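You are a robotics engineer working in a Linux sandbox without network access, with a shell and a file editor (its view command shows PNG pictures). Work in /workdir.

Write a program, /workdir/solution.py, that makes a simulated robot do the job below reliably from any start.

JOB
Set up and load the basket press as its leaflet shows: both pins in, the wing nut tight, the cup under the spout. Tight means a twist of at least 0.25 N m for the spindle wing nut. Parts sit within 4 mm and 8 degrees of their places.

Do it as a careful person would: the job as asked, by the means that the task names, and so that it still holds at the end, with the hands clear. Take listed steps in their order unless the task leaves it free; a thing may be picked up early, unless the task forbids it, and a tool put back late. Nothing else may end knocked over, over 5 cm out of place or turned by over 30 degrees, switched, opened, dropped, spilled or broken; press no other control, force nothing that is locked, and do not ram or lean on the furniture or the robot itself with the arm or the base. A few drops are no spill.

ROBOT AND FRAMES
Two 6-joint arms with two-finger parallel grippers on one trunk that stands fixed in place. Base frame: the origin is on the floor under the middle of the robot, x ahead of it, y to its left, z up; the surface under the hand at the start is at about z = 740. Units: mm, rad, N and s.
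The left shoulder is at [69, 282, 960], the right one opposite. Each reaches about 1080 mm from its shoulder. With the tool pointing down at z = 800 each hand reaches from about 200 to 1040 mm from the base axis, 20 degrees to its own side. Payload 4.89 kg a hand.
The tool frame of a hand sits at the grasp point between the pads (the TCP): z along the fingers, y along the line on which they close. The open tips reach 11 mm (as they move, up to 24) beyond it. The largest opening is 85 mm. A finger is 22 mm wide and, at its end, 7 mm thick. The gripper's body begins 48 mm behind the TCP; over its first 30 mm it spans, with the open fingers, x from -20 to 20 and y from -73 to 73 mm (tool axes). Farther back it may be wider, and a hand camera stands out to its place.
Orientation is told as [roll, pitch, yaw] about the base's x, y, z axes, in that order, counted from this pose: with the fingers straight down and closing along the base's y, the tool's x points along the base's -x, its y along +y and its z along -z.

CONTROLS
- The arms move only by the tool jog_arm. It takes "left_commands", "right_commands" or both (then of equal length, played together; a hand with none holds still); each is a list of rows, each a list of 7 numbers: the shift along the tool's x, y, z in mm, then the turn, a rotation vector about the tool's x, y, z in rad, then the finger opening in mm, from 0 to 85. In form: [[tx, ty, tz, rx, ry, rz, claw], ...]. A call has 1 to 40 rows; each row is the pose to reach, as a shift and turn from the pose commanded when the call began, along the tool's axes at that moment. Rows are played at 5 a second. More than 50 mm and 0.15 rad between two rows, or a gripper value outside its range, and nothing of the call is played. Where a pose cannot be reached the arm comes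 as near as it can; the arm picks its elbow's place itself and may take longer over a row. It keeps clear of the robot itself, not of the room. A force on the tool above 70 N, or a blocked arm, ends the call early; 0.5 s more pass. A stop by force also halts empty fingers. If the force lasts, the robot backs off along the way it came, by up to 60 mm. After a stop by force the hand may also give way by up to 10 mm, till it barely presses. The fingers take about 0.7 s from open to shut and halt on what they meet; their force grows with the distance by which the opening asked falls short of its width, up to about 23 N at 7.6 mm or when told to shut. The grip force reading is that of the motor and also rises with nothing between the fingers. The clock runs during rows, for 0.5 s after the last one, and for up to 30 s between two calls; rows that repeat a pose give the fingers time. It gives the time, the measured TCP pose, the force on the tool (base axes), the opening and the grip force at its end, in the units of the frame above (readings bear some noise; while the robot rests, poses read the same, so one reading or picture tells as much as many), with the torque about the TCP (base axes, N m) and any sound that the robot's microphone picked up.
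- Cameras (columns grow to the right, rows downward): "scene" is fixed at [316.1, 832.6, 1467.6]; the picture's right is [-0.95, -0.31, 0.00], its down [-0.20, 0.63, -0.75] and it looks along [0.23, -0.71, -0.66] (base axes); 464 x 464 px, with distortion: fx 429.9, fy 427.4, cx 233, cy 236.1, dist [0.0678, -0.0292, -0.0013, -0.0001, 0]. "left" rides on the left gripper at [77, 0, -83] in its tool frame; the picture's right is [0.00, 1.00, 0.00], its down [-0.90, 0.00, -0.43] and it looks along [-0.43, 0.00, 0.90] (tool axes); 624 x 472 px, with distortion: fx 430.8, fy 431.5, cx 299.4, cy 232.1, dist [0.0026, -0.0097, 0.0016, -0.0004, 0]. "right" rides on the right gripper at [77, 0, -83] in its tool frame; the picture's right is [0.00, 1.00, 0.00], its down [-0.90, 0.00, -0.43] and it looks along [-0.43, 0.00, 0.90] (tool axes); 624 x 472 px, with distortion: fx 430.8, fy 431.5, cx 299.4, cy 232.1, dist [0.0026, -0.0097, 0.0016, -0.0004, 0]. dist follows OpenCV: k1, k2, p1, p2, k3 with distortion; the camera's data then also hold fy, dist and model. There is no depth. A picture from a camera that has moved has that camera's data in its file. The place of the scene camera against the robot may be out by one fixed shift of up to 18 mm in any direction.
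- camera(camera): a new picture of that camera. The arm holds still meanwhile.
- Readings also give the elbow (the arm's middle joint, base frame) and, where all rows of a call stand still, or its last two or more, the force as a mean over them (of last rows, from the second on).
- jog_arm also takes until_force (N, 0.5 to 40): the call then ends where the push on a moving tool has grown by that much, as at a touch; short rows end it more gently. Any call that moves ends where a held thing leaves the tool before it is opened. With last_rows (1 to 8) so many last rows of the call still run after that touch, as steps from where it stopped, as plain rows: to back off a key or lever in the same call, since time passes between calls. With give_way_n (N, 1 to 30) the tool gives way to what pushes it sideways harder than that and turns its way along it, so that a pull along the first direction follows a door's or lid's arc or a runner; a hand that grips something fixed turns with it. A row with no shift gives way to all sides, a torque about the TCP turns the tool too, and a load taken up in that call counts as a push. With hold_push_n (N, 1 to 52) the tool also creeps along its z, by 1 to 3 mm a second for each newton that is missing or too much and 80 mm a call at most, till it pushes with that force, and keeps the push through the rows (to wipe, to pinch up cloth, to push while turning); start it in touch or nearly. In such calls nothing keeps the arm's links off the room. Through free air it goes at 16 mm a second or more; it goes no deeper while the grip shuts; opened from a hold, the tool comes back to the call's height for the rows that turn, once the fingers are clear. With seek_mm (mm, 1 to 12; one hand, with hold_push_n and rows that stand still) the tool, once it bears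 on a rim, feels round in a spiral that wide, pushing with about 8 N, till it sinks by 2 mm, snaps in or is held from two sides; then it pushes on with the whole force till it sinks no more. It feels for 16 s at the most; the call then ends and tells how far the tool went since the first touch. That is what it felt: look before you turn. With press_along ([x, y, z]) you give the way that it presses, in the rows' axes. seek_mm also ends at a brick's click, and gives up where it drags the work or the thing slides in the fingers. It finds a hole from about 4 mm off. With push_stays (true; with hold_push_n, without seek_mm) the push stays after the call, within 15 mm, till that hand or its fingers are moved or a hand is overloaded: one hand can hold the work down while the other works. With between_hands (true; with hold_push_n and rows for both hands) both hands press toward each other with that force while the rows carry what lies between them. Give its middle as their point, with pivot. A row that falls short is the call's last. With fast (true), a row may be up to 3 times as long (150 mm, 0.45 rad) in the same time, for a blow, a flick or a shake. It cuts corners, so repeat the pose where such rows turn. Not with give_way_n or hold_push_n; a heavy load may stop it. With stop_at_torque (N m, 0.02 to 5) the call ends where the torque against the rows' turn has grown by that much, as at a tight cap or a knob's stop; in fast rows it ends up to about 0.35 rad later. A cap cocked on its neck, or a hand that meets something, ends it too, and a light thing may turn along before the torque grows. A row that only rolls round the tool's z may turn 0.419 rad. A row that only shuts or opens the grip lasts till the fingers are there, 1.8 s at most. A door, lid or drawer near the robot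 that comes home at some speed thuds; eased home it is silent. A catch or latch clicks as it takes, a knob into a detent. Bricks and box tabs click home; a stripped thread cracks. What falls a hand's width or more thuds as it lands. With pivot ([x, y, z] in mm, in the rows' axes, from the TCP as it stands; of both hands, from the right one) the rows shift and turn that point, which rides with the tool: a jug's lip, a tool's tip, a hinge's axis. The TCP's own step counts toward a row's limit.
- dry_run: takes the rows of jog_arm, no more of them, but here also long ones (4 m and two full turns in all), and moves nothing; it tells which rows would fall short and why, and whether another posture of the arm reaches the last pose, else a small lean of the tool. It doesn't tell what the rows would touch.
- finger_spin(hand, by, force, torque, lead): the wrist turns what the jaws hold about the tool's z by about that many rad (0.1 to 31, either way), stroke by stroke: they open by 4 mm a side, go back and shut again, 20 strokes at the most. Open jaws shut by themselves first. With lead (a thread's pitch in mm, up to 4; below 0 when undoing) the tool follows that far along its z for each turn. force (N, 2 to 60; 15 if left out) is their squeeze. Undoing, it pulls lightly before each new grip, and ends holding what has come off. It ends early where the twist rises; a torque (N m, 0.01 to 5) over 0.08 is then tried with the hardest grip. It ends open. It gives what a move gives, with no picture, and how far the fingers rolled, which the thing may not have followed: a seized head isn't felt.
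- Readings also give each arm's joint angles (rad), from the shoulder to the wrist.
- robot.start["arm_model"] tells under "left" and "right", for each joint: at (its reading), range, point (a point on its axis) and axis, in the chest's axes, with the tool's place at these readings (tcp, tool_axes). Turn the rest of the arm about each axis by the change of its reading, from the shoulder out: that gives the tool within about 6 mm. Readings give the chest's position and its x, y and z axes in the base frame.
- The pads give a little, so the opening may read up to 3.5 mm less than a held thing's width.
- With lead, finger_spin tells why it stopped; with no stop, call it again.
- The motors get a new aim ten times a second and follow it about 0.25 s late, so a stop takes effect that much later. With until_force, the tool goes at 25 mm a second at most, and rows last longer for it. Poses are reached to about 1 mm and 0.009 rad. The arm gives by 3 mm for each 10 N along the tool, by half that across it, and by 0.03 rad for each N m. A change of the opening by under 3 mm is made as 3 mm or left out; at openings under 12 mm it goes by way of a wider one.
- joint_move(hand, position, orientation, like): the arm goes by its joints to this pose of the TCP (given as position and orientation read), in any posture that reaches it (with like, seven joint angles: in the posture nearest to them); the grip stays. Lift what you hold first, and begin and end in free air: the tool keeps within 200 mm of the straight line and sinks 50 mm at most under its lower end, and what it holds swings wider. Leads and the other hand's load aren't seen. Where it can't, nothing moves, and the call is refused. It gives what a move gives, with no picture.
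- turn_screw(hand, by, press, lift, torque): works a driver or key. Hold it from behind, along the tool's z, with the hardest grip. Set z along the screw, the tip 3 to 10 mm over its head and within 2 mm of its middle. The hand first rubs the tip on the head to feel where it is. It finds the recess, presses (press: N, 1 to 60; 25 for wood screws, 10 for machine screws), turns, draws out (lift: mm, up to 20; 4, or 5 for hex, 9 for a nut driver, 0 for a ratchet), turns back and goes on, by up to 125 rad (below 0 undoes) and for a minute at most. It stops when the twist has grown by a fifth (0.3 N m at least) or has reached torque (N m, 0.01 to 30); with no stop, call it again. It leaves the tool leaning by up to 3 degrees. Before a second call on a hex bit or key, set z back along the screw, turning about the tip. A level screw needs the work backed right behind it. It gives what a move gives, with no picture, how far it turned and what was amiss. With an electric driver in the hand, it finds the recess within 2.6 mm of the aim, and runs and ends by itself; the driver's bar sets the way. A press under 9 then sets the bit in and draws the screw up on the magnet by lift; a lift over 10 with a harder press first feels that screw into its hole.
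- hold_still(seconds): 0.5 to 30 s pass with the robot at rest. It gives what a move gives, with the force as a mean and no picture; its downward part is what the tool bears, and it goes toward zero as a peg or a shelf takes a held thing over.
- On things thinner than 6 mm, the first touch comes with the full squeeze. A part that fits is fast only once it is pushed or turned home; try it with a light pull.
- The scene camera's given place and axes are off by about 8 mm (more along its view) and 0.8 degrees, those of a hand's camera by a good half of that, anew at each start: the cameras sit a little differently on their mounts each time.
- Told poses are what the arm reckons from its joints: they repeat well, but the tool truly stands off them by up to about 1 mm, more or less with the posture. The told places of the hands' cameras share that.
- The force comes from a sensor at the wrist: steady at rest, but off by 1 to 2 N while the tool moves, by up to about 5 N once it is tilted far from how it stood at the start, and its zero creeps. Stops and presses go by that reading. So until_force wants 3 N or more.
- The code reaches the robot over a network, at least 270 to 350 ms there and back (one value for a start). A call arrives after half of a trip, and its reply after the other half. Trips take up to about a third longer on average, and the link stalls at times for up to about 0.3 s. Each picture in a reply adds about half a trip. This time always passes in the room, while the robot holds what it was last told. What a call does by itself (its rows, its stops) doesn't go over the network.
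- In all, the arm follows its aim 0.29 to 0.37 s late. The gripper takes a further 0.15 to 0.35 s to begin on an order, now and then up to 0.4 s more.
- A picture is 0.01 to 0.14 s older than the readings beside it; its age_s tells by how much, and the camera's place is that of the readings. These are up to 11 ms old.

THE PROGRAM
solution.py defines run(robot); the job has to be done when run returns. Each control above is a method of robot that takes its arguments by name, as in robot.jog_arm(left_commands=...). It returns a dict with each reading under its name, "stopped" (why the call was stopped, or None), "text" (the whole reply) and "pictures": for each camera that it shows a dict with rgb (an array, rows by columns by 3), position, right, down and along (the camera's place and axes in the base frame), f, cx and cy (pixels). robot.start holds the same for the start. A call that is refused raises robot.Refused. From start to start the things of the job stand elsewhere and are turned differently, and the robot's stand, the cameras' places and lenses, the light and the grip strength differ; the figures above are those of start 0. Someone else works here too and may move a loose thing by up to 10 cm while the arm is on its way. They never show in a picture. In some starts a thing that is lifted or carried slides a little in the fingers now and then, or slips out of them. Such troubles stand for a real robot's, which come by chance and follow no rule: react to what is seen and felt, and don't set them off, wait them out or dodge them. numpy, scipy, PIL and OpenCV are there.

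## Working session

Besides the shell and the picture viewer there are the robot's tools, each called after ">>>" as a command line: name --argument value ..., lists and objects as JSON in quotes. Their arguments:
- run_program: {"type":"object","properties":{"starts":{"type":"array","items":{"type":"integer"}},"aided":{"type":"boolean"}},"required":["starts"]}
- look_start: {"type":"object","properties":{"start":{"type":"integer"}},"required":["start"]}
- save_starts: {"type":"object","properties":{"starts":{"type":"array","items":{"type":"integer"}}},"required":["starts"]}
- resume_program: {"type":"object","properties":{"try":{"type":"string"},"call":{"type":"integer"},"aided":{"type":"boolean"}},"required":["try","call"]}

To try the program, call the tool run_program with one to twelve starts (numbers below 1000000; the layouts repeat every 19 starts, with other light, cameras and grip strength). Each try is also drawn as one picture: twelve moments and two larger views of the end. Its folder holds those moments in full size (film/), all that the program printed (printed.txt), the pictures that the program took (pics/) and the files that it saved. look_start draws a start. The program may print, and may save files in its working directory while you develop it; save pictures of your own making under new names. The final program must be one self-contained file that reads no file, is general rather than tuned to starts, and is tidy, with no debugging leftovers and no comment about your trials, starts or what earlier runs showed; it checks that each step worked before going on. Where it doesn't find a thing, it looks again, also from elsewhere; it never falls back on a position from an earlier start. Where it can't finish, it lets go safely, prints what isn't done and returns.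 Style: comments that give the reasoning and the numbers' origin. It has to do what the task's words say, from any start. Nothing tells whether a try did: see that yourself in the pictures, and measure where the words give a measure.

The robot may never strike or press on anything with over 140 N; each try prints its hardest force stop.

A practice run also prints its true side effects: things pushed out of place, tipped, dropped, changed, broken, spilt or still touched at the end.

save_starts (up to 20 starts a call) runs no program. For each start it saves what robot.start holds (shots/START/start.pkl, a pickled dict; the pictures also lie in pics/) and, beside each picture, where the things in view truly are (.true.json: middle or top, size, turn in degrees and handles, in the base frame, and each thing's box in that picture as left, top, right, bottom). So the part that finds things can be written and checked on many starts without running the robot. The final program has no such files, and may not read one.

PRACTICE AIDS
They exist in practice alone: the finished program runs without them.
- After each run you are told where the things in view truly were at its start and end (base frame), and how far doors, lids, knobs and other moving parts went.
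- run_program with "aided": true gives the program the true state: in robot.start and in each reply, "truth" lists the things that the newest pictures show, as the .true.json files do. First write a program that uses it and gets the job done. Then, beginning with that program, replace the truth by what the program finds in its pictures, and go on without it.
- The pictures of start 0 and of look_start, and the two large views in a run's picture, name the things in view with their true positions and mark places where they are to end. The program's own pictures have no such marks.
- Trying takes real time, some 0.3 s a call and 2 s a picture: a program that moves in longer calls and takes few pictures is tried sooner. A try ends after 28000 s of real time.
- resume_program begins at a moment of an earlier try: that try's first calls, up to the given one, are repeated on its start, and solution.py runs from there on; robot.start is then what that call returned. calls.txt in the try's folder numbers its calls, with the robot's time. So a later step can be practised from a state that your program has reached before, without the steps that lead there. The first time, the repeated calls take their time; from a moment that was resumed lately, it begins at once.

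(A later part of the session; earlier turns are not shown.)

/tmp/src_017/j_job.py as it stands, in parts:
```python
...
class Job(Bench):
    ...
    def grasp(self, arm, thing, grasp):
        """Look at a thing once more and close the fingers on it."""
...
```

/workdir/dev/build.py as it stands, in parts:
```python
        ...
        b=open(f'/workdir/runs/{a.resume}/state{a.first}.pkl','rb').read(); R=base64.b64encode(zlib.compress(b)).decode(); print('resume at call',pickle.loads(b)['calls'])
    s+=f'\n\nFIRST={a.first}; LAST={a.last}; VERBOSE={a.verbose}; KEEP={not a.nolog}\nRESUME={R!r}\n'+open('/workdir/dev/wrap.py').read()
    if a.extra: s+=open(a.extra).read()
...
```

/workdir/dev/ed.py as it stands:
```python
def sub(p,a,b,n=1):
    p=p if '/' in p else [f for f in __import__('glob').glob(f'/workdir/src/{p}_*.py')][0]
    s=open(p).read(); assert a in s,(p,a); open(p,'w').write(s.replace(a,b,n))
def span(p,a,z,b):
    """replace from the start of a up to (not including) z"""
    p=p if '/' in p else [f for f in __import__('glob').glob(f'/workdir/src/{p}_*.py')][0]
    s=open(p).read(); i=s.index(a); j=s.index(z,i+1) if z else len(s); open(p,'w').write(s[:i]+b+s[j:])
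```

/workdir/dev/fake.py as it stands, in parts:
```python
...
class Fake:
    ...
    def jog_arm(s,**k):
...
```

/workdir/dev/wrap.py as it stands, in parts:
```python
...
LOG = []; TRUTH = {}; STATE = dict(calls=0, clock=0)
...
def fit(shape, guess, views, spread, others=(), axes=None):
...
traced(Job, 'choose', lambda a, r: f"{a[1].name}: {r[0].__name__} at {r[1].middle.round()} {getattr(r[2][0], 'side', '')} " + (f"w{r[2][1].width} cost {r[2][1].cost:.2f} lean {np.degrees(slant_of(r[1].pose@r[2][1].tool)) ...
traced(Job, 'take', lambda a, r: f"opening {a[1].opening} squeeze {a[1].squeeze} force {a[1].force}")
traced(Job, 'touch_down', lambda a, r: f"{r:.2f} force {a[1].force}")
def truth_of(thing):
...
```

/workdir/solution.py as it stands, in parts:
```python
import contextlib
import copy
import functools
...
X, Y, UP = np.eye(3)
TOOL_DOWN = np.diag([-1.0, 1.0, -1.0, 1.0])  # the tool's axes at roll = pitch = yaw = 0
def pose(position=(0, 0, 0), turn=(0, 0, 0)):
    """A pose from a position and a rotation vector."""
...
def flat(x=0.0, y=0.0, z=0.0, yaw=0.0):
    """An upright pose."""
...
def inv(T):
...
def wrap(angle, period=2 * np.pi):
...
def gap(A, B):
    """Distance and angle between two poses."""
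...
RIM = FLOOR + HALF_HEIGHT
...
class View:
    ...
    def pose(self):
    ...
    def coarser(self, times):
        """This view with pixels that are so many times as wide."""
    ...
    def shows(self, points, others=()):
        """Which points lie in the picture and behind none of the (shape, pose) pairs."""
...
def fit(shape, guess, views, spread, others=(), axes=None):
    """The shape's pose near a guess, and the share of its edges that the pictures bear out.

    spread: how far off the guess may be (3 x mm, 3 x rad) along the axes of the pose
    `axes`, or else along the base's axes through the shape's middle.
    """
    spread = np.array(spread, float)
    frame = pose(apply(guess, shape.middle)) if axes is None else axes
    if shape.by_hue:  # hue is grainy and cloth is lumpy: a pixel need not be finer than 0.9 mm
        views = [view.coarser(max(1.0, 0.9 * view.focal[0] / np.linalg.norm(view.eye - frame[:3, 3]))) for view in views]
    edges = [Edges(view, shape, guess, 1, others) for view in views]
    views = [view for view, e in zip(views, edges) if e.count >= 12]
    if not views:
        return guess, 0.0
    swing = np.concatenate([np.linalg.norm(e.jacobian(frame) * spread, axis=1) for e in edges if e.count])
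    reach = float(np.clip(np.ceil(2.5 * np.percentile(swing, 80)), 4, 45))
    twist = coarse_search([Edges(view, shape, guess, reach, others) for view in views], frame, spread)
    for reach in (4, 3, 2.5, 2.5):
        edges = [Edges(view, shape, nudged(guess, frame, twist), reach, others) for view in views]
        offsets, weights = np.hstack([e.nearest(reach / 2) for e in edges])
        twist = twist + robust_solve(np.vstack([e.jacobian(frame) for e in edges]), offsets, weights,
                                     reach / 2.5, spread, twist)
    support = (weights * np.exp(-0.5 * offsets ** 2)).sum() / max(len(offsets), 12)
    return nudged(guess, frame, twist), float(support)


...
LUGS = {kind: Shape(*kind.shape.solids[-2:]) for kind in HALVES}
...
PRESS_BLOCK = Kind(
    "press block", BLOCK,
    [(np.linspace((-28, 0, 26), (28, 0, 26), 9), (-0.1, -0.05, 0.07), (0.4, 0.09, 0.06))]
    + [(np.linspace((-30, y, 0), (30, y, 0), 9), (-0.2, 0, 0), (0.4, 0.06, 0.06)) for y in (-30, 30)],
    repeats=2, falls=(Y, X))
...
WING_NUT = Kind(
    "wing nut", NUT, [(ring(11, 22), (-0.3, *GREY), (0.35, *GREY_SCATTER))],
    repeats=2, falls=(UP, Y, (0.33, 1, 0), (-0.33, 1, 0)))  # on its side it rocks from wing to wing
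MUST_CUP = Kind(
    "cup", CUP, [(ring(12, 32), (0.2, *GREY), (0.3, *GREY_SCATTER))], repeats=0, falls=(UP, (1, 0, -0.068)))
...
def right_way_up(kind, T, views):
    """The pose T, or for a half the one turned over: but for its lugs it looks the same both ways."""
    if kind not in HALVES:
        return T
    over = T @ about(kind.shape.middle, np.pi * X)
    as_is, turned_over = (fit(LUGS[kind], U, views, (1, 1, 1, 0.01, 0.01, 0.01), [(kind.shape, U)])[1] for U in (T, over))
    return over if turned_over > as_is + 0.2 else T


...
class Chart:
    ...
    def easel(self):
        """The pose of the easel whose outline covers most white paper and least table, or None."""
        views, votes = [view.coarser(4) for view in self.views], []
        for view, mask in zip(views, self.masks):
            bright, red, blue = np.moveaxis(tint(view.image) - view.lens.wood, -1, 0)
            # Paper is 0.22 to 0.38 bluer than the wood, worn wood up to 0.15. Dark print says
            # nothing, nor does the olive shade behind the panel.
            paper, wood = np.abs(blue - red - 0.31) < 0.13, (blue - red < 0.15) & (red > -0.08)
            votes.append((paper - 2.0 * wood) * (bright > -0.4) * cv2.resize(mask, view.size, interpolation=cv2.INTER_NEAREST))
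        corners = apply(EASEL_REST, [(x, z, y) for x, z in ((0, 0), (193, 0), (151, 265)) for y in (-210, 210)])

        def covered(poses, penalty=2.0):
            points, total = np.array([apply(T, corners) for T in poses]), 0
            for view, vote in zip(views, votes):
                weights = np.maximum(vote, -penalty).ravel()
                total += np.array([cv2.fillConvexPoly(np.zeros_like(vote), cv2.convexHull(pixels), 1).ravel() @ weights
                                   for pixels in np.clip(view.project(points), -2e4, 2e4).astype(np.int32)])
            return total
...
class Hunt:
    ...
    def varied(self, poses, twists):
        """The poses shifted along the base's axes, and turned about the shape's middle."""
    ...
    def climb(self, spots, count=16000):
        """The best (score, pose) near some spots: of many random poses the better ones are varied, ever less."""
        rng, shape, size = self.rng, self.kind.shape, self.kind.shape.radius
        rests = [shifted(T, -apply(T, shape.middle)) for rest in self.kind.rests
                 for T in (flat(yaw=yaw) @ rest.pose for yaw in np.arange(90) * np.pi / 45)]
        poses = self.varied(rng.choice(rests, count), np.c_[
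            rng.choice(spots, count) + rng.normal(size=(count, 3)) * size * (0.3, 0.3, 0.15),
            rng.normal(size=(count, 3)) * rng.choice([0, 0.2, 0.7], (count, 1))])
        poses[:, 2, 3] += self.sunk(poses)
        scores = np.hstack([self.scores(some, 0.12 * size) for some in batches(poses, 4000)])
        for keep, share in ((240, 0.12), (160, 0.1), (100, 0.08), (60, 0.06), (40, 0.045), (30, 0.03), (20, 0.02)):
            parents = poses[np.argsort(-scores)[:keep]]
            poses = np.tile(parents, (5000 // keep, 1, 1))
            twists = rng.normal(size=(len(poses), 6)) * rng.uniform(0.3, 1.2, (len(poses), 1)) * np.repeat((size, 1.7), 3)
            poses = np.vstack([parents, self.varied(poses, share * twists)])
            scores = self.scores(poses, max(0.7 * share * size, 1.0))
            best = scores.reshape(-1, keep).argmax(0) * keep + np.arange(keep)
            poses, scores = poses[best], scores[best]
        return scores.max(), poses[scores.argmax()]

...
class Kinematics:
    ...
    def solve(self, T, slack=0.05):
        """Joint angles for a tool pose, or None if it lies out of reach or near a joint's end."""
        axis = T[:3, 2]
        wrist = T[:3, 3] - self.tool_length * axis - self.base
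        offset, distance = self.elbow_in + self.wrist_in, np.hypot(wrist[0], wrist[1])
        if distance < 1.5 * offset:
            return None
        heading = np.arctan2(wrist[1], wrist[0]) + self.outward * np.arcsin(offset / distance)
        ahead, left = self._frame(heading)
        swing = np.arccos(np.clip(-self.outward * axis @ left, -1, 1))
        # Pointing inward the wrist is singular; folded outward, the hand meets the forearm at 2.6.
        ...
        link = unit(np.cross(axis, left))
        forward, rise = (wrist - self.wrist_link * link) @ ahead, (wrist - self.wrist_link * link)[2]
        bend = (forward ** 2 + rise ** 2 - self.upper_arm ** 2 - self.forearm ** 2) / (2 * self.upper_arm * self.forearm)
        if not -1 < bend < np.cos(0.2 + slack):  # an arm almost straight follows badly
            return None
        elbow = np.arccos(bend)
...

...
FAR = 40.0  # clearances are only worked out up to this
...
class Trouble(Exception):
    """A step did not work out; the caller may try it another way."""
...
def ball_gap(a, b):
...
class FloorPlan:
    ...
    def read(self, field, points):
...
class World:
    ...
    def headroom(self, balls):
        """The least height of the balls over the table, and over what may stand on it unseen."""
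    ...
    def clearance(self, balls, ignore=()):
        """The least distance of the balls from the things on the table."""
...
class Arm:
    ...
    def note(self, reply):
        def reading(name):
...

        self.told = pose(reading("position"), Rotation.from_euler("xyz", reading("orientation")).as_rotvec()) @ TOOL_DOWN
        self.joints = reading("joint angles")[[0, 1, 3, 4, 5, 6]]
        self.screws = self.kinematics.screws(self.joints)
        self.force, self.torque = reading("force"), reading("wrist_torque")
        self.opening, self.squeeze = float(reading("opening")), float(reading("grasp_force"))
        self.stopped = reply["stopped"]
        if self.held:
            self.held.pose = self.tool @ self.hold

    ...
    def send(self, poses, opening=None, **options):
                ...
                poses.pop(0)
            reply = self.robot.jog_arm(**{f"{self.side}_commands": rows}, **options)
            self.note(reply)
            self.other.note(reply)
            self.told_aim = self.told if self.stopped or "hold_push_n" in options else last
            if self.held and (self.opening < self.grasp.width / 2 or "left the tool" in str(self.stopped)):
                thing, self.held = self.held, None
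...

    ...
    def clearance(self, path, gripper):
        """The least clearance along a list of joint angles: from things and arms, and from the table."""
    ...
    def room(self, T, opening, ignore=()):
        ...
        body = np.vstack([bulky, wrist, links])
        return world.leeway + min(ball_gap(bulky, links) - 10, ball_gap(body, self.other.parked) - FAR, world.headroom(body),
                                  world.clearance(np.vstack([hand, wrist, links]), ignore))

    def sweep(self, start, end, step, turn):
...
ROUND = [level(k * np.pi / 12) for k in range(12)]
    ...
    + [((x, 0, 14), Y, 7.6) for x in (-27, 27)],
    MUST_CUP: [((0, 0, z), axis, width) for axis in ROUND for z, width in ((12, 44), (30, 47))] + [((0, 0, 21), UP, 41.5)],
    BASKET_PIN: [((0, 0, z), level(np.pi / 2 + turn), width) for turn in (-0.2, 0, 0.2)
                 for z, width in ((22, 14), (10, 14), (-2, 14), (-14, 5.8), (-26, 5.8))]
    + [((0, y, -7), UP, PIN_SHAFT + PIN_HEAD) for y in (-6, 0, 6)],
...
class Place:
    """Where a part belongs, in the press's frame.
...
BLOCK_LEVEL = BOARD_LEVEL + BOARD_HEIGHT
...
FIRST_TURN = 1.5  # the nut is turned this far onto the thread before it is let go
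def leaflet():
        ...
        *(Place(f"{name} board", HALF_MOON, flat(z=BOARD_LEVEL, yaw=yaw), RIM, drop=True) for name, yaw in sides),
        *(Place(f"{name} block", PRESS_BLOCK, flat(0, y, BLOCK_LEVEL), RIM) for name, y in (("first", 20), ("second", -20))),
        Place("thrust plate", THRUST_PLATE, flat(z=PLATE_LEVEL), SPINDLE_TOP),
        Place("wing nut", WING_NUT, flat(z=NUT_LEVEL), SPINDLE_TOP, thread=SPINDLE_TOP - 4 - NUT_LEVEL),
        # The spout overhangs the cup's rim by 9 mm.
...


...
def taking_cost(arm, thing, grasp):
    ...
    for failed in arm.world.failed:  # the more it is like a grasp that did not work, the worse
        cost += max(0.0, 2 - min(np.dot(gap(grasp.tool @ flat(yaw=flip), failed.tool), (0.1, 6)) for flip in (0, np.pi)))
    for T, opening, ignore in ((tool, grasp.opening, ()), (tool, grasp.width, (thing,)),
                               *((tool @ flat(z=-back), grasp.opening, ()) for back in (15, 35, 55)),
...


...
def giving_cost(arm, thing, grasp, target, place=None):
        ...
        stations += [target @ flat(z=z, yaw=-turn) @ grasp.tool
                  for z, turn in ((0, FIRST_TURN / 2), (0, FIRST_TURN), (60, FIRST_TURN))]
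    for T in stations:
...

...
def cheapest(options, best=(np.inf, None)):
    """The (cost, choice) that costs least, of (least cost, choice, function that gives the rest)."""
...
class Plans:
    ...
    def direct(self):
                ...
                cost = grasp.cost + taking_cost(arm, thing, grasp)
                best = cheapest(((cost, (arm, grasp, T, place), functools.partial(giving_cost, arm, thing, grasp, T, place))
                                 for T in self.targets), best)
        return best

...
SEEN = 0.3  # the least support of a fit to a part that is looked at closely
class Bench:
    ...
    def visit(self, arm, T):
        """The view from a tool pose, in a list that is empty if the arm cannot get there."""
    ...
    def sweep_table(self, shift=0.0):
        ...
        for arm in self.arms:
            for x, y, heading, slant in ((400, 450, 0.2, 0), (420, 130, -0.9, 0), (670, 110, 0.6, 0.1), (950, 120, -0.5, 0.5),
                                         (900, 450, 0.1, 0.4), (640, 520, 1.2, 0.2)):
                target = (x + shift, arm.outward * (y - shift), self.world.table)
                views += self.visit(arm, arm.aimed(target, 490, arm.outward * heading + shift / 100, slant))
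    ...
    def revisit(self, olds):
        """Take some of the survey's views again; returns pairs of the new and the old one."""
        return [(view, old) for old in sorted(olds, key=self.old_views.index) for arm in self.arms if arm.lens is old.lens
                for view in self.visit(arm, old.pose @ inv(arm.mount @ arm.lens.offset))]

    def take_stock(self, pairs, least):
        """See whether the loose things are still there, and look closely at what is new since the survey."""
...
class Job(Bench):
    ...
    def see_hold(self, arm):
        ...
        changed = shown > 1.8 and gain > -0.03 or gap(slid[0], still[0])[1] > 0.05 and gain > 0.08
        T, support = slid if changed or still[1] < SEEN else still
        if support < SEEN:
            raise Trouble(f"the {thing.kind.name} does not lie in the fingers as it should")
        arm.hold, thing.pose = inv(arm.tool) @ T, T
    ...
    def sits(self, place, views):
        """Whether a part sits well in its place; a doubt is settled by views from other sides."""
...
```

```bash
cd /workdir; cat > /tmp/e1.py <<'E'
exec(open('/workdir/dev/ed.py').read())
sub('a','import contextlib\n','''"""Set up and load a basket press as its leaflet shows.

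Both hand cameras survey the table. The press, whose shape is known, serves as the target on
which they are calibrated, and every part is found by fitting its shape to the edges in the
pictures. Then, for each step of the leaflet: choose an arm and a grasp, look at the part again,
take it, see how it lies in the fingers, lower it till it is felt to stand, and measure how it
sits. If any of that goes amiss, the table is looked over and the step is begun anew.
"""
import contextlib
''')
sub('d','''        views = [view.coarser(max(1.0, 0.9 * view.focal[0] / np.linalg.norm(view.eye - frame[:3, 3]))) for view in views]
''','''        views = [view.coarser(max(1.0, 0.9 * view.focal[0] / np.linalg.norm(view.eye - frame[:3, 3])))
                 for view in views]
''')
sub('e','''    as_is, turned_over = (fit(LUGS[kind], U, views, (1, 1, 1, 0.01, 0.01, 0.01), [(kind.shape, U)])[1] for U in (T, over))
''','''    as_is, turned_over = (fit(LUGS[kind], U, views, (1, 1, 1, 0.01, 0.01, 0.01), [(kind.shape, U)])[1]
                          for U in (T, over))
''')
sub('e','''            votes.append((paper - 2.0 * wood) * (bright > -0.4) * cv2.resize(mask, view.size, interpolation=cv2.INTER_NEAREST))
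''','''            telling = (bright > -0.4) * cv2.resize(mask, view.size, interpolation=cv2.INTER_NEAREST)
            votes.append((paper - 2.0 * wood) * telling)
''')
sub('f','''            twists = rng.normal(size=(len(poses), 6)) * rng.uniform(0.3, 1.2, (len(poses), 1)) * np.repeat((size, 1.7), 3)
            poses = np.vstack([parents, self.varied(poses, share * twists)])
''','''            twists = rng.normal(size=(len(poses), 6)) * rng.uniform(0.3, 1.2, (len(poses), 1))
            poses = np.vstack([parents, self.varied(poses, share * twists * np.repeat((size, 1.7), 3))])
''')
sub('g','''        forward, rise = (wrist - self.wrist_link * link) @ ahead, (wrist - self.wrist_link * link)[2]
        bend = (forward ** 2 + rise ** 2 - self.upper_arm ** 2 - self.forearm ** 2) / (2 * self.upper_arm * self.forearm)
''','''        forward, rise = (wrist - self.wrist_link * link) @ ahead, (wrist - self.wrist_link * link)[2]
        excess = forward ** 2 + rise ** 2 - self.upper_arm ** 2 - self.forearm ** 2
        bend = excess / (2 * self.upper_arm * self.forearm)  # the law of cosines
''')
sub('h','''        self.told = pose(reading("position"), Rotation.from_euler("xyz", reading("orientation")).as_rotvec()) @ TOOL_DOWN
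''','''        turn = Rotation.from_euler("xyz", reading("orientation")).as_rotvec()
        self.told = pose(reading("position"), turn) @ TOOL_DOWN
''')
sub('h','''        self.force, self.torque = reading("force"), reading("wrist_torque")
        self.opening, self.squeeze = float(reading("opening")), float(reading("grasp_force"))
        self.stopped = reply["stopped"]
''','''        self.torque, self.opening, self.stopped = reading("wrist_torque"), float(reading("opening")), reply["stopped"]
''')
sub('h','''        return world.leeway + min(ball_gap(bulky, links) - 10, ball_gap(body, self.other.parked) - FAR, world.headroom(body),
                                  world.clearance(np.vstack([hand, wrist, links]), ignore))
''','''        return world.leeway + min(ball_gap(bulky, links) - 10, ball_gap(body, self.other.parked) - FAR,
                                  world.headroom(body), world.clearance(np.vstack([hand, wrist, links]), ignore))
''')
sub('h','''            reply = self.robot.jog_arm(**{f"{self.side}_commands": rows}, **options)
''','''            try:
                reply = self.robot.jog_arm(**{f"{self.side}_commands": rows}, **options)
            except self.robot.Refused as reason:
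                raise Trouble(f"a move was refused ({reason})") from None
''')
sub('i','''    MUST_CUP: [((0, 0, z), axis, width) for axis in ROUND for z, width in ((12, 44), (30, 47))] + [((0, 0, 21), UP, 41.5)],
''','''    MUST_CUP: [((0, 0, z), axis, width) for axis in ROUND for z, width in ((12, 44), (30, 47))]
    + [((0, 0, 21), UP, 41.5)],
''')
sub('i','''        *(Place(f"{name} block", PRESS_BLOCK, flat(0, y, BLOCK_LEVEL), RIM) for name, y in (("first", 20), ("second", -20))),
''','''        *(Place(f"{name} block", PRESS_BLOCK, flat(0, y, BLOCK_LEVEL), RIM)
          for name, y in (("first", 20), ("second", -20))),
''')
sub('i','''        cost += max(0.0, 2 - min(np.dot(gap(grasp.tool @ flat(yaw=flip), failed.tool), (0.1, 6)) for flip in (0, np.pi)))
''','''        unlike = min(np.dot(gap(grasp.tool @ flat(yaw=flip), failed.tool), (0.1, 6)) for flip in (0, np.pi))
        cost += max(0.0, 2 - unlike)
''')
sub('i','''                best = cheapest(((cost, (arm, grasp, T, place), functools.partial(giving_cost, arm, thing, grasp, T, place))
                                 for T in self.targets), best)
''','''                giving = functools.partial(giving_cost, arm, thing, grasp, place=place)
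                best = cheapest(((cost, (arm, grasp, T, place), functools.partial(giving, T))
                                 for T in self.targets), best)
''')
sub('i','''                  for z, turn in ((0, FIRST_TURN / 2)''','''                     for z, turn in ((0, FIRST_TURN / 2)''')
sub('j','''            for x, y, heading, slant in ((400, 450, 0.2, 0), (420, 130, -0.9, 0), (670, 110, 0.6, 0.1), (950, 120, -0.5, 0.5),
                                         (900, 450, 0.1, 0.4), (640, 520, 1.2, 0.2)):
''','''            # From 490 mm a picture spans 700 by 540 mm, so each point is in several of them.
            for x, y, heading, slant in ((400, 450, 0.2, 0), (420, 130, -0.9, 0), (670, 110, 0.6, 0.1),
                                         (950, 120, -0.5, 0.5), (900, 450, 0.1, 0.4), (640, 520, 1.2, 0.2)):
''')
sub('j','''        return [(view, old) for old in sorted(olds, key=self.old_views.index) for arm in self.arms if arm.lens is old.lens
                for view in self.visit(arm, old.pose @ inv(arm.mount @ arm.lens.offset))]
''','''        return [(view, old) for old in sorted(olds, key=self.old_views.index)
                for arm in self.arms if arm.lens is old.lens
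                for view in self.visit(arm, old.pose @ inv(arm.mount @ arm.lens.offset))]
''')
sub('k','''        T, support = slid if changed or still[1] < SEEN else still
        if support < SEEN:
''','''        least = SEEN * (0.7 if thing.kind is WING_NUT else 1)  # the fingers cover the nut's hub
        T, support = slid if changed or still[1] < least else still
        if support < least:
''')
sub('dev/wrap.py',"squeeze {a[1].squeeze} force {a[1].force}","{LOG[-1][2].get(a[1].side + '_force')}")
sub('dev/wrap.py','''f"{r:.2f} force {a[1].force}"''','''f"{r:.2f} force {LOG[-1][2].get(a[1].side + '_force')}"''')
sub('dev/wrap.py','''force {a[1].force}")''','''force {LOG[-1][2].get(a[1].side + '_force')}")''')
E
python /tmp/e1.py; grep -n "\.force\b\|squeeze" src/*.py dev/wrap.py; awk 'length>120 {print FILENAME":"FNR": "length}' src/*.py; python dev/build.py --final; python -c "import solution"; grep -n "#" solution.py | grep -iv "^[0-9]*:# ---" | grep -i "start\|run\|tri\(al\|ed\)\|earlier" | cut -c1-170
```

```text
217:        # For sight lines: a bit per slab, by place and by height. The slabs are shrunk a
2132:        if kind is BASKET_PIN:  # one wide search may end on the gleam or the shadow that run along it
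2630:            thing.pose = between(start, thing.pose, 0.5)  # it may have followed or not
```

>>> run_program --starts '[124,125,126,127,128,129,130,131,132,133,134,135]' --aided false

```text
start 124: the program ran to its end; ended at 1820 s after 606 calls; force stops 0; side effects: none; picture: runs/039_start124/film.png
truly, at the start (base frame, mm): black-hooped basket half middle [741.0, 208.0, 776.0], turned -87.0 degrees; silver-hooped basket half middle [628.0, 230.0, 776.0], turned 73.0 degrees; basket pin middle [728.0, -156.0, 747.0], turned 53.0 degrees; mash bag middle [468.0, 227.0, 766.0], turned -24.0 degrees; half-moon board middle [462.0, 68.0, 747.0], turned -86.0 degrees; press block middle [779.0, -203.0, 753.0], turned -1.0 degrees; basket pin middle [693.0, -257.0, 747.0], turned 59.0 degrees; mash bag middle [639.0, 384.0, 766.0], turned 16.0 degrees; half-moon board middle [475.0, -288.0, 747.0], turned 54.0 degrees; press block middle [637.0, -185.0, 753.0], turned -111.0 degrees; thrust plate middle [604.0, -283.0, 751.0], turned -141.0 degrees; must cup middle [869.0, 293.0, 761.0], turned -10.0 degrees; spindle wing nut middle [910.0, -322.0, 752.0], turned -10.0 degrees; pin block middle [765.0, -305.0, 751.0], turned -90.0 degrees; siphon leaflet middle [621.0, -610.0, 873.0], turned 90.0 degrees
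truly, at the end (base frame, mm): black-hooped basket half middle [712.0, 10.0, 842.0], turned -90.0 degrees; silver-hooped basket half middle [659.0, 9.0, 842.0], turned 90.0 degrees; basket pin middle [685.0, -68.0, 860.0], turned 134.0 degrees; half-moon board middle [711.0, 11.0, 865.0], turned -90.0 degrees; press block middle [685.0, -11.0, 885.0], turned 90.0 degrees; basket pin middle [685.0, 86.0, 860.0], turned -110.0 degrees; mash bag middle [660.0, 11.0, 832.0], turned 91.0 degrees; half-moon board middle [660.0, 11.0, 865.0], turned 89.0 degrees; press block middle [686.0, 29.0, 885.0], turned -90.0 degrees; thrust plate middle [685.0, 10.0, 909.0], turned -111.0 degrees; must cup middle [569.0, 10.0, 769.0], turned -9.0 degrees; spindle wing nut middle [685.0, 10.0, 932.0], turned -125.0 degrees; siphon leaflet middle [621.0, -610.0, 873.0], turned 90.0 degrees
black-hooped half: the black-hooped half is not between the pads
second pin: the pin slipped out of the fingers
second pin: the pin slipped out of the fingers
back mash bag: the mash bag slipped out of the fingers
front mash bag: the mash bag slipped out of the fingers
The press is set up and loaded.

start 125: the program ran to its end; ended at 1117 s after 416 calls; force stops 0; side effects: none; picture: runs/039_start125/film.png
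truly, at the start (base frame, mm): black-hooped basket half middle [704.0, 268.0, 776.0], turned -81.0 degrees; silver-hooped basket half middle [551.0, 241.0, 776.0], turned -170.0 degrees; basket pin middle [632.0, -127.0, 747.0], turned 138.0 degrees; mash bag middle [486.0, 116.0, 766.0], turned -82.0 degrees; half-moon board middle [517.0, -24.0, 747.0], turned 142.0 degrees; press block middle [772.0, -97.0, 753.0], turned 176.0 degrees; basket pin middle [590.0, -207.0, 747.0], turned -128.0 degrees; mash bag middle [554.0, 366.0, 766.0], turned 124.0 degrees; half-moon board middle [434.0, -181.0, 747.0], turned 59.0 degrees; press block middle [870.0, -234.0, 753.0], turned 174.0 degrees; thrust plate middle [910.0, -322.0, 751.0], turned 178.0 degrees; must cup middle [831.0, 381.0, 761.0], turned 87.0 degrees; spindle wing nut middle [718.0, -245.0, 752.0], turned -34.0 degrees
truly, at the end (base frame, mm): black-hooped basket half middle [760.0, 59.0, 842.0], turned -90.0 degrees; silver-hooped basket half middle [708.0, 59.0, 842.0], turned 90.0 degrees; basket pin middle [734.0, 137.0, 860.0], turned 144.0 degrees; mash bag middle [709.0, 59.0, 832.0], turned 87.0 degrees; half-moon board middle [708.0, 59.0, 865.0], turned 87.0 degrees; press block middle [735.0, 80.0, 885.0], turned 90.0 degrees; basket pin middle [735.0, -17.0, 860.0], turned 136.0 degrees; half-moon board middle [761.0, 59.0, 865.0], turned -93.0 degrees; press block middle [736.0, 40.0, 885.0], turned 90.0 degrees; thrust plate middle [735.0, 59.0, 909.0], turned 177.0 degrees; must cup middle [619.0, 59.0, 769.0], turned -22.0 degrees; spindle wing nut middle [735.0, 60.0, 932.0], turned -164.0 degrees
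second pin: the pin does not lie in the fingers as it should
second pin: the pin slipped out of the fingers
The press is set up and loaded.

start 126: the program ran to its end; ended at 1155 s after 444 calls; force stops 0; side effects: none; picture: runs/039_start126/film.png
truly, at the start (base frame, mm): black-hooped basket half middle [890.0, 473.0, 776.0], turned -177.0 degrees; silver-hooped basket half middle [753.0, 281.0, 776.0], turned -170.0 degrees; basket pin middle [659.0, -232.0, 747.0], turned 13.0 degrees; mash bag middle [492.0, 203.0, 766.0], turned -101.0 degrees; half-moon board middle [644.0, -69.0, 747.0], turned 178.0 degrees; press block middle [481.0, 60.0, 753.0], turned -28.0 degrees; basket pin middle [812.0, -23.0, 747.0], turned 109.0 degrees; mash bag middle [596.0, 280.0, 766.0], turned -60.0 degrees; half-moon board middle [484.0, -260.0, 747.0], turned -50.0 degrees; press block middle [527.0, -56.0, 753.0], turned -27.0 degrees; thrust plate middle [821.0, -104.0, 751.0], turned -113.0 degrees; must cup middle [649.0, 424.0, 761.0], turned 161.0 degrees; spindle wing nut middle [944.0, -166.0, 752.0], turned -114.0 degrees; thrust collar middle [677.0, 575.0, 744.0], turned -90.0 degrees; star nut middle [739.0, 575.0, 750.0], turned -90.0 degrees; thrust collar middle [595.0, 575.0, 744.0], turned -90.0 degrees
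truly, at the end (base frame, mm): black-hooped basket half middle [762.0, 110.0, 842.0], turned -90.0 degrees; silver-hooped basket half middle [709.0, 110.0, 842.0], turned 90.0 degrees; basket pin middle [735.0, 187.0, 860.0], turned -6.0 degrees; mash bag middle [710.0, 110.0, 832.0], turned 90.0 degrees; half-moon board middle [709.0, 108.0, 865.0], turned 91.0 degrees; press block middle [735.0, 91.0, 885.0], turned 90.0 degrees; basket pin middle [735.0, 33.0, 860.0], turned -14.0 degrees; half-moon board middle [762.0, 109.0, 865.0], turned -90.0 degrees; press block middle [735.0, 129.0, 885.0], turned -90.0 degrees; thrust plate middle [735.0, 110.0, 909.0], turned -112.0 degrees; must cup middle [619.0, 110.0, 769.0], turned -121.0 degrees; spindle wing nut middle [735.0, 110.0, 932.0], turned 145.0 degrees
The press is set up and loaded.

start 127: the program ran to its end; ended at 1072 s after 404 calls; force stops 0; side effects: none; picture: runs/039_start127/film.png
truly, at the start (base frame, mm): black-hooped basket half middle [751.0, 342.0, 776.0], turned -86.0 degrees; silver-hooped basket half middle [589.0, 288.0, 776.0], turned 67.0 degrees; basket pin middle [889.0, -233.0, 747.0], turned 23.0 degrees; mash bag middle [478.0, 73.0, 766.0], turned -56.0 degrees; half-moon board middle [620.0, -24.0, 747.0], turned 31.0 degrees; press block middle [482.0, -103.0, 753.0], turned -18.0 degrees; basket pin middle [831.0, -272.0, 747.0], turned -166.0 degrees; mash bag middle [428.0, 247.0, 766.0], turned -41.0 degrees; half-moon board middle [634.0, -230.0, 747.0], turned 25.0 degrees; press block middle [594.0, -136.0, 753.0], turned -93.0 degrees; thrust plate middle [860.0, -113.0, 751.0], turned 120.0 degrees; must cup middle [707.0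, 517.0, 761.0], turned -85.0 degrees; spindle wing nut middle [746.0, -73.0, 752.0], turned 72.0 degrees; siphon leaflet middle [621.0, -510.0, 873.0], turned 90.0 degrees; pin block middle [765.0, -205.0, 751.0], turned -90.0 degrees
truly, at the end (base frame, mm): black-hooped basket half middle [711.0, 110.0, 842.0], turned -90.0 degrees; silver-hooped basket half middle [659.0, 110.0, 842.0], turned 90.0 degrees; basket pin middle [685.0, 187.0, 860.0], turned -50.0 degrees; mash bag middle [658.0, 109.0, 832.0], turned 90.0 degrees; half-moon board middle [712.0, 111.0, 865.0], turned -89.0 degrees; press block middle [686.0, 90.0, 885.0], turned 90.0 degrees; basket pin middle [685.0, 33.0, 860.0], turned -149.0 degrees; half-moon board middle [660.0, 110.0, 865.0], turned 92.0 degrees; press block middle [684.0, 130.0, 885.0], turned 90.0 degrees; thrust plate middle [686.0, 110.0, 909.0], turned 120.0 degrees; must cup middle [569.0, 110.0, 769.0], turned -84.0 degrees; spindle wing nut middle [685.0, 110.0, 932.0], turned -30.0 degrees; siphon leaflet middle [621.0, -510.0, 873.0], turned 90.0 degrees; thrust collar middle [545.0, 575.0, 744.0], turned -90.0 degrees; filter plate middle [525.0, 700.0, 746.0], turned -90.0 degrees
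silver-hooped half: the silver-hooped half is not between the pads
The press is set up and loaded.

start 128: the program ran to its end; ended at 1484 s after 507 calls; force stops 0; side effects: none; picture: runs/039_start128/film.png
truly, at the start (base frame, mm): black-hooped basket half middle [386.0, 358.0, 776.0], turned 86.0 degrees; silver-hooped basket half middle [633.0, 301.0, 776.0], turned 144.0 degrees; basket pin middle [514.0, -34.0, 747.0], turned 63.0 degrees; mash bag middle [592.0, 460.0, 766.0], turned 73.0 degrees; half-moon board middle [504.0, -141.0, 747.0], turned 82.0 degrees; press block middle [695.0, -40.0, 753.0], turned -70.0 degrees; basket pin middle [548.0, -293.0, 746.0], turned 25.0 degrees; mash bag middle [413.0, 142.0, 766.0], turned 68.0 degrees; half-moon board middle [407.0, 2.0, 747.0], turned 131.0 degrees; press block middle [667.0, -136.0, 753.0], turned 101.0 degrees; thrust plate middle [635.0, -219.0, 751.0], turned 41.0 degrees; must cup middle [695.0, 490.0, 761.0], turned 170.0 degrees; spindle wing nut middle [938.0, -222.0, 752.0], turned -150.0 degrees
truly, at the end (base frame, mm): black-hooped basket half middle [711.0, 111.0, 842.0], turned -90.0 degrees; silver-hooped basket half middle [659.0, 111.0, 842.0], turned 90.0 degrees; basket pin middle [685.0, 34.0, 860.0], turned -149.0 degrees; half-moon board middle [711.0, 110.0, 865.0], turned -89.0 degrees; press block middle [685.0, 90.0, 885.0], turned 90.0 degrees; basket pin middle [685.0, 188.0, 860.0], turned -55.0 degrees; mash bag middle [659.0, 108.0, 832.0], turned 89.0 degrees; half-moon board middle [660.0, 109.0, 865.0], turned -88.0 degrees; press block middle [684.0, 129.0, 885.0], turned 90.0 degrees; thrust plate middle [685.0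, 110.0, 909.0], turned 40.0 degrees; must cup middle [569.0, 110.0, 769.0], turned 168.0 degrees; spindle wing nut middle [685.0, 110.0, 932.0], turned 152.0 degrees; siphon leaflet middle [597.0, -521.0, 873.0], turned 102.0 degrees; thrust collar middle [545.0, 575.0, 744.0], turned -90.0 degrees
black-hooped half: the black-hooped half does not go into its place
black-hooped half: the black-hooped half slipped out of the fingers
second pin: the pin needs another grasp
front board: the half-moon board slipped out of the fingers
The press is set up and loaded.

start 129: the program ran to its end; ended at 1050 s after 404 calls; force stops 0; side effects: none; picture: runs/039_start129/film.png
truly, at the start (base frame, mm): black-hooped basket half middle [719.0, 270.0, 776.0], turned -99.0 degrees; silver-hooped basket half middle [610.0, 237.0, 776.0], turned 98.0 degrees; basket pin middle [614.0, -147.0, 747.0], turned 51.0 degrees; mash bag middle [410.0, 0.0, 766.0], turned -125.0 degrees; half-moon board middle [491.0, -151.0, 747.0], turned -91.0 degrees; press block middle [442.0, -265.0, 753.0], turned 36.0 degrees; basket pin middle [709.0, -143.0, 747.0], turned 46.0 degrees; mash bag middle [354.0, 201.0, 766.0], turned 57.0 degrees; half-moon board middle [616.0, -344.0, 747.0], turned 177.0 degrees; press block middle [323.0, -256.0, 753.0], turned -130.0 degrees; thrust plate middle [608.0, -251.0, 751.0], turned -5.0 degrees; must cup middle [520.0, 410.0, 761.0], turned 82.0 degrees; spindle wing nut middle [724.0, -200.0, 752.0], turned -10.0 degrees; pin block middle [715.0, -305.0, 751.0], turned -90.0 degrees
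truly, at the end (base frame, mm): black-hooped basket half middle [661.0, 10.0, 842.0], turned -89.0 degrees; silver-hooped basket half middle [609.0, 10.0, 842.0], turned 90.0 degrees; basket pin middle [635.0, 87.0, 860.0], turned -27.0 degrees; mash bag middle [610.0, 12.0, 832.0], turned 91.0 degrees; half-moon board middle [660.0, 11.0, 865.0], turned -89.0 degrees; press block middle [635.0, 29.0, 885.0], turned -90.0 degrees; basket pin middle [635.0, -67.0, 860.0], turned -134.0 degrees; half-moon board middle [608.0, 11.0, 865.0], turned 90.0 degrees; press block middle [635.0, -10.0, 885.0], turned -90.0 degrees; thrust plate middle [635.0, 10.0, 909.0], turned -6.0 degrees; must cup middle [520.0, 10.0, 769.0], turned 82.0 degrees; spindle wing nut middle [635.0, 10.0, 932.0], turned -125.0 degrees; siphon leaflet middle [571.0, -610.0, 873.0], turned 90.0 degrees; filter plate middle [475.0, 600.0, 746.0], turned -90.0 degrees; thrust collar middle [495.0, 475.0, 744.0], turned -90.0 degrees
front board: the half-moon board is not between the pads
The press is set up and loaded.

start 130: the program ran to its end; ended at 1349 s after 475 calls; force stops 0; side effects: none; picture: runs/039_start130/film.png
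truly, at the start (base frame, mm): black-hooped basket half middle [754.0, 337.0, 776.0], turned -91.0 degrees; silver-hooped basket half middle [612.0, 234.0, 776.0], turned 58.0 degrees; basket pin middle [545.0, -119.0, 747.0], turned 24.0 degrees; mash bag middle [415.0, 150.0, 766.0], turned 23.0 degrees; half-moon board middle [426.0, -41.0, 747.0], turned 91.0 degrees; press block middle [735.0, -101.0, 753.0], turned 20.0 degrees; basket pin middle [476.0, -153.0, 747.0], turned -57.0 degrees; mash bag middle [523.0, 411.0, 766.0], turned 103.0 degrees; half-moon board middle [459.0, -249.0, 747.0], turned -112.0 degrees; press block middle [619.0, -152.0, 753.0], turned -87.0 degrees; thrust plate middle [573.0, -246.0, 751.0], turned -73.0 degrees; must cup middle [666.0, 438.0, 761.0], turned 82.0 degrees; spindle wing nut middle [875.0, -273.0, 752.0], turned 94.0 degrees; siphon leaflet middle [621.0, -560.0, 873.0], turned 90.0 degrees; pin block middle [765.0, -255.0, 751.0], turned -90.0 degrees
truly, at the end (base frame, mm): black-hooped basket half middle [711.0, 61.0, 842.0], turned -90.0 degrees; silver-hooped basket half middle [659.0, 61.0, 842.0], turned 90.0 degrees; basket pin middle [684.0, -17.0, 860.0], turned -139.0 degrees; half-moon board middle [659.0, 59.0, 865.0], turned 89.0 degrees; press block middle [685.0, 79.0, 885.0], turned -90.0 degrees; basket pin middle [685.0, 137.0, 860.0], turned 97.0 degrees; mash bag middle [660.0, 62.0, 832.0], turned 87.0 degrees; half-moon board middle [712.0, 60.0, 865.0], turned -91.0 degrees; press block middle [685.0, 40.0, 885.0], turned 90.0 degrees; thrust plate middle [686.0, 60.0, 909.0], turned -74.0 degrees; must cup middle [569.0, 60.0, 769.0], turned 159.0 degrees; spindle wing nut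 middle [685.0, 60.0, 932.0], turned -31.0 degrees; siphon leaflet middle [621.0, -560.0, 873.0], turned 90.0 degrees; filter plate middle [525.0, 650.0, 746.0], turned -90.0 degrees
black-hooped half: the black-hooped half is not between the pads
first pin: the pin slipped out of the fingers
back mash bag: the mash bag slipped out of the fingers
The press is set up and loaded.

start 131: the program ran to its end; ended at 1024 s after 408 calls; force stops 0; side effects: none; picture: runs/039_start131/film.png
truly, at the start (base frame, mm): black-hooped basket half middle [609.0, 220.0, 776.0], turned -169.0 degrees; silver-hooped basket half middle [380.0, 24.0, 776.0], turned 170.0 degrees; basket pin middle [634.0, -227.0, 747.0], turned 19.0 degrees; mash bag middle [416.0, 160.0, 766.0], turned -141.0 degrees; half-moon board middle [462.0, -122.0, 747.0], turned -119.0 degrees; press block middle [627.0, -130.0, 753.0], turned -157.0 degrees; basket pin middle [741.0, -26.0, 747.0], turned 168.0 degrees; mash bag middle [358.0, 283.0, 766.0], turned -64.0 degrees; half-moon board middle [441.0, -279.0, 747.0], turned 41.0 degrees; press block middle [813.0, -251.0, 753.0], turned -34.0 degrees; thrust plate middle [725.0, -358.0, 751.0], turned 76.0 degrees; must cup middle [557.0, 363.0, 761.0], turned -140.0 degrees; spindle wing nut middle [732.0, -85.0, 752.0], turned 59.0 degrees; pin block middle [715.0, -255.0, 751.0], turned -90.0 degrees; siphon leaflet middle [571.0, -560.0, 873.0], turned 90.0 degrees; thrust collar middle [495.0, 525.0, 744.0], turned -90.0 degrees
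truly, at the end (base frame, mm): black-hooped basket half middle [661.0, 60.0, 842.0], turned -90.0 degrees; silver-hooped basket half middle [609.0, 60.0, 842.0], turned 90.0 degrees; basket pin middle [635.0, -17.0, 860.0], turned -127.0 degrees; half-moon board middle [662.0, 61.0, 865.0], turned -89.0 degrees; press block middle [635.0, 79.0, 885.0], turned 90.0 degrees; basket pin middle [635.0, 137.0, 860.0], turned -53.0 degrees; mash bag middle [611.0, 60.0, 832.0], turned 92.0 degrees; half-moon board middle [609.0, 60.0, 865.0], turned 90.0 degrees; press block middle [636.0, 41.0, 885.0], turned 91.0 degrees; thrust plate middle [635.0, 59.0, 909.0], turned 82.0 degrees; must cup middle [519.0, 60.0, 769.0], turned 114.0 degrees; spindle wing nut middle [635.0, 60.0, 932.0], turned -30.0 degrees; siphon leaflet middle [571.0, -560.0, 873.0], turned 90.0 degrees; thrust collar middle [495.0, 525.0, 744.0], turned -90.0 degrees
The press is set up and loaded.

start 132: the program ran to its end; ended at 1216 s after 440 calls; force stops 0; side effects: none; picture: runs/039_start132/film.png
truly, at the start (base frame, mm): black-hooped basket half middle [710.0, 190.0, 776.0], turned 90.0 degrees; silver-hooped basket half middle [589.0, 135.0, 776.0], turned -67.0 degrees; basket pin middle [685.0, -320.0, 747.0], turned -168.0 degrees; mash bag middle [413.0, 46.0, 766.0], turned 85.0 degrees; half-moon board middle [518.0, -224.0, 747.0], turned -80.0 degrees; press block middle [600.0, -234.0, 753.0], turned -23.0 degrees; basket pin middle [736.0, -82.0, 750.0], turned 131.0 degrees; mash bag middle [445.0, 201.0, 766.0], turned -37.0 degrees; half-moon board middle [486.0, -348.0, 747.0], turned -152.0 degrees; press block middle [409.0,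 -130.0, 753.0], turned -163.0 degrees; thrust plate middle [612.0, -387.0, 751.0], turned 77.0 degrees; must cup middle [528.0, 373.0, 761.0], turned 177.0 degrees; spindle wing nut middle [706.0, -231.0, 752.0], turned -51.0 degrees; pin block middle [715.0, -355.0, 751.0], turned -90.0 degrees; siphon leaflet middle [571.0, -660.0, 873.0], turned 90.0 degrees
truly, at the end (base frame, mm): black-hooped basket half middle [661.0, -40.0, 842.0], turned -91.0 degrees; silver-hooped basket half middle [608.0, -39.0, 842.0], turned 90.0 degrees; basket pin middle [635.0, -117.0, 860.0], turned -164.0 degrees; mash bag middle [610.0, -40.0, 832.0], turned 91.0 degrees; half-moon board middle [661.0, -42.0, 865.0], turned -90.0 degrees; press block middle [635.0, -20.0, 885.0], turned -90.0 degrees; basket pin middle [635.0, 37.0, 860.0], turned -24.0 degrees; half-moon board middle [609.0, -42.0, 865.0], turned 91.0 degrees; press block middle [634.0, -61.0, 885.0], turned -90.0 degrees; thrust plate middle [635.0, -40.0, 909.0], turned 82.0 degrees; must cup middle [519.0, -40.0, 769.0], turned 178.0 degrees; spindle wing nut middle [635.0, -40.0, 932.0], turned 154.0 degrees; siphon leaflet middle [571.0, -660.0, 873.0], turned 90.0 degrees; filter plate middle [475.0, 550.0, 746.0], turned -90.0 degrees
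front mash bag: the mash bag is not between the pads
The press is set up and loaded.

start 133: the program ran to its end; ended at 1137 s after 432 calls; force stops 0; side effects: none; picture: runs/039_start133/film.png
truly, at the start (base frame, mm): black-hooped basket half middle [758.0, 398.0, 776.0], turned -54.0 degrees; silver-hooped basket half middle [613.0, 275.0, 776.0], turned 85.0 degrees; basket pin middle [798.0, -198.0, 747.0], turned -80.0 degrees; mash bag middle [494.0, 274.0, 766.0], turned -139.0 degrees; half-moon board middle [517.0, -110.0, 747.0], turned -90.0 degrees; press block middle [364.0, 52.0, 753.0], turned 55.0 degrees; basket pin middle [496.0, -271.0, 747.0], turned 52.0 degrees; mash bag middle [405.0, 446.0, 766.0], turned 180.0 degrees; half-moon board middle [409.0, -186.0, 747.0], turned -22.0 degrees; press block middle [436.0, -92.0, 753.0], turned 141.0 degrees; thrust plate middle [603.0, -199.0, 751.0], turned -15.0 degrees; must cup middle [576.0, 452.0, 761.0], turned 137.0 degrees; spindle wing nut middle [638.0, -101.0, 752.0], turned -62.0 degrees; star nut middle [639.0, 525.0, 750.0], turned -90.0 degrees; thrust collar middle [577.0, 525.0, 744.0], turned -90.0 degrees; star nut middle [721.0, 525.0, 750.0], turned -90.0 degrees
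truly, at the end (base frame, mm): black-hooped basket half middle [661.0, 60.0, 842.0], turned -90.0 degrees; silver-hooped basket half middle [608.0, 60.0, 842.0], turned 90.0 degrees; mash bag middle [611.0, 62.0, 832.0], turned 90.0 degrees; half-moon board middle [660.0, 61.0, 865.0], turned -89.0 degrees; press block middle [634.0, 40.0, 885.0], turned 89.0 degrees; basket pin middle [635.0, 137.0, 860.0], turned -67.0 degrees; half-moon board middle [609.0, 60.0, 865.0], turned 91.0 degrees; press block middle [635.0, 79.0, 885.0], turned 91.0 degrees; thrust plate middle [635.0, 59.0, 909.0], turned -22.0 degrees; must cup middle [518.0, 60.0, 769.0], turned -149.0 degrees; spindle wing nut middle [635.0, 60.0, 932.0], turned 149.0 degrees; siphon leaflet middle [571.0, -560.0, 873.0], turned 90.0 degrees; filter plate middle [475.0, 650.0, 746.0], turned -90.0 degrees; thrust collar middle [495.0, 525.0, 744.0], turned -90.0 degrees
first pin: the pin slipped out of the fingers
The press is set up and loaded.

start 134: the program ran to its end; ended at 1423 s after 510 calls; force stops 0; side effects: none; picture: runs/039_start134/film.png
truly, at the start (base frame, mm): black-hooped basket half middle [704.0, 279.0, 776.0], turned 89.0 degrees; silver-hooped basket half middle [556.0, 144.0, 776.0], turned 165.0 degrees; basket pin middle [751.0, -79.0, 747.0], turned -137.0 degrees; mash bag middle [396.0, 89.0, 766.0], turned -62.0 degrees; half-moon board middle [418.0, -214.0, 747.0], turned 25.0 degrees; press block middle [477.0, -407.0, 753.0], turned -108.0 degrees; basket pin middle [658.0, -322.0, 747.0], turned 145.0 degrees; mash bag middle [530.0, 275.0, 766.0], turned -73.0 degrees; half-moon board middle [407.0, -66.0, 747.0], turned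 39.0 degrees; press block middle [404.0, -294.0, 753.0], turned -82.0 degrees; thrust plate middle [588.0, -310.0, 751.0], turned -2.0 degrees; must cup middle [385.0, 268.0, 761.0], turned -30.0 degrees; spindle wing nut middle [803.0, -351.0, 752.0], turned 42.0 degrees; siphon leaflet middle [571.0, -660.0, 873.0], turned 90.0 degrees; pin block middle [715.0, -355.0, 751.0], turned -90.0 degrees; star nut middle [639.0, 425.0, 750.0], turned -90.0 degrees
truly, at the end (base frame, mm): black-hooped basket half middle [661.0, -40.0, 842.0], turned -90.0 degrees; silver-hooped basket half middle [609.0, -40.0, 842.0], turned 90.0 degrees; basket pin middle [635.0, 37.0, 860.0], turned 0.0 degrees; half-moon board middle [660.0, -40.0, 865.0], turned -86.0 degrees; press block middle [634.0, -20.0, 885.0], turned 90.0 degrees; basket pin middle [635.0, -118.0, 860.0], turned -128.0 degrees; mash bag middle [663.0, -41.0, 832.0], turned -95.0 degrees; half-moon board middle [609.0, -44.0, 865.0], turned 95.0 degrees; press block middle [634.0, -61.0, 885.0], turned -90.0 degrees; thrust plate middle [634.0, -40.0, 909.0], turned -2.0 degrees; must cup middle [519.0, -40.0, 769.0], turned -134.0 degrees; spindle wing nut middle [635.0, -40.0, 932.0], turned -31.0 degrees; siphon leaflet middle [571.0, -660.0, 873.0], turned 90.0 degrees; filter plate middle [475.0, 550.0, 746.0], turned -90.0 degrees
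first pin: the pin slipped out of the fingers
second block: the press block slipped out of the fingers
Not done: front board

start 135: the program ran to its end; ended at 800 s after 266 calls; force stops 0; side effects: none; picture: runs/039_start135/film.png
truly, at the start (base frame, mm): black-hooped basket half middle [709.0, -287.0, 776.0], turned 91.0 degrees; silver-hooped basket half middle [808.0, -275.0, 776.0], turned -89.0 degrees; basket pin middle [908.0, 146.0, 747.0], turned -115.0 degrees; mash bag middle [886.0, -267.0, 766.0], turned 89.0 degrees; half-moon board middle [979.0, -188.0, 747.0], turned 117.0 degrees; press block middle [730.0, 85.0, 753.0], turned -137.0 degrees; basket pin middle [798.0, 295.0, 747.0], turned 30.0 degrees; mash bag middle [965.0, -405.0, 766.0], turned 29.0 degrees; half-moon board middle [1047.0, 39.0, 747.0], turned -94.0 degrees; press block middle [780.0, 185.0, 753.0], turned -28.0 degrees; thrust plate middle [1030.0, 178.0, 751.0], turned 34.0 degrees; must cup middle [755.0, -425.0, 761.0], turned 136.0 degrees; spindle wing nut middle [597.0, 312.0, 752.0], turned 34.0 degrees; press leaflet middle [539.0, -58.0, 873.0], turned 88.0 degrees
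truly, at the end (base frame, mm): black-hooped basket half middle [739.0, -60.0, 842.0], turned 90.0 degrees; silver-hooped basket half middle [791.0, -59.0, 842.0], turned -91.0 degrees; basket pin middle [765.0, 18.0, 860.0], turned 16.0 degrees; mash bag middle [739.0, -60.0, 832.0], turned 89.0 degrees; half-moon board middle [979.0, -188.0, 747.0], turned 117.0 degrees; press block middle [730.0, 85.0, 753.0], turned -137.0 degrees; basket pin middle [765.0, -136.0, 860.0], turned -160.0 degrees; mash bag middle [965.0, -405.0, 766.0], turned 29.0 degrees; half-moon board middle [1047.0, 39.0, 747.0], turned -94.0 degrees; press block middle [780.0, 185.0, 753.0], turned -28.0 degrees; thrust plate middle [1030.0, 178.0, 751.0], turned 34.0 degrees; must cup middle [755.0, -425.0, 761.0], turned 136.0 degrees; spindle wing nut middle [597.0, 312.0, 752.0], turned 34.0 degrees; finial nut middle [510.0, 530.0, 757.0], turned 90.0 degrees; iron vine leaf middle [510.0, 625.0, 746.0], turned -90.0 degrees
front mash bag: the mash bag is not where it had been
Stopped: a mash bag was not found
Not done: front mash bag, back board, front board, first block, second block, thrust plate, wing nut, cup
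```

```bash
cd /workdir; cp solution.py /tmp/solution_039.py; cp -r src /tmp/src_039; ls runs/039_start135 | head; ls runs/039_start135/pics | wc -l; ls runs/039_start135/pics | tail -5; tail -130 runs/039_start135/calls.txt | cut -c1-150 | head -70
```

```text
calls.txt
film
film.png
pics
printed.txt
solution.py
200
302_right.png
304_right.json
304_right.png
307_right.json
307_right.png
137 398.1 s jog_arm
138 398.4 s camera
139 400.4 s jog_arm
140 407.8 s jog_arm
141 409.6 s jog_arm
142 411.8 s jog_arm
143 414.1 s jog_arm
144 414.4 s camera
145 419.4 s jog_arm
146 419.7 s camera
147 421.5 s jog_arm
148 424.5 s jog_arm
149 427.2 s jog_arm
150 429.8 s jog_arm
151 430.1 s camera
152 434.2 s jog_arm
153 434.6 s camera
154 436.2 s jog_arm
155 440.2 s jog_arm
156 440.5 s camera
157 442.0 s jog_arm
158 445.4 s jog_arm
159 447.2 s jog_arm
160 449.2 s jog_arm
161 451.1 s jog_arm
162 451.4 s camera
163 458.7 s jog_arm
164 466.6 s jog_arm
165 471.5 s jog_arm
166 474.9 s jog_arm
167 476.9 s jog_arm
168 479.6 s jog_arm
169 479.9 s camera
170 488.2 s jog_arm
171 494.3 s jog_arm
172 494.6 s camera
173 498.3 s jog_arm
174 498.6 s camera
175 501.6 s jog_arm
176 502.0 s camera
177 505.6 s jog_arm
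178 505.9 s camera
179 511.1 s jog_arm
180 511.4 s camera
181 519.0 s jog_arm
182 526.3 s jog_arm
183 526.6 s camera
184 539.1 s jog_arm
185 539.5 s camera
186 543.3 s jog_arm
187 543.6 s camera
188 547.8 s jog_arm
189 548.2 s camera
190 552.0 s jog_arm
191 552.3 s camera
192 555.3 s jog_arm
193 555.6 s camera
194 559.2 s jog_arm
195 559.6 s camera
196 563.4 s jog_arm
197 566.1 s jog_arm
198 566.4 s camera
199 570.2 s jog_arm
200 570.6 s camera
201 574.8 s jog_arm
202 575.1 s camera
203 579.0 s jog_arm
204 579.3 s camera
205 584.5 s jog_arm
206 584.8 s camera
```

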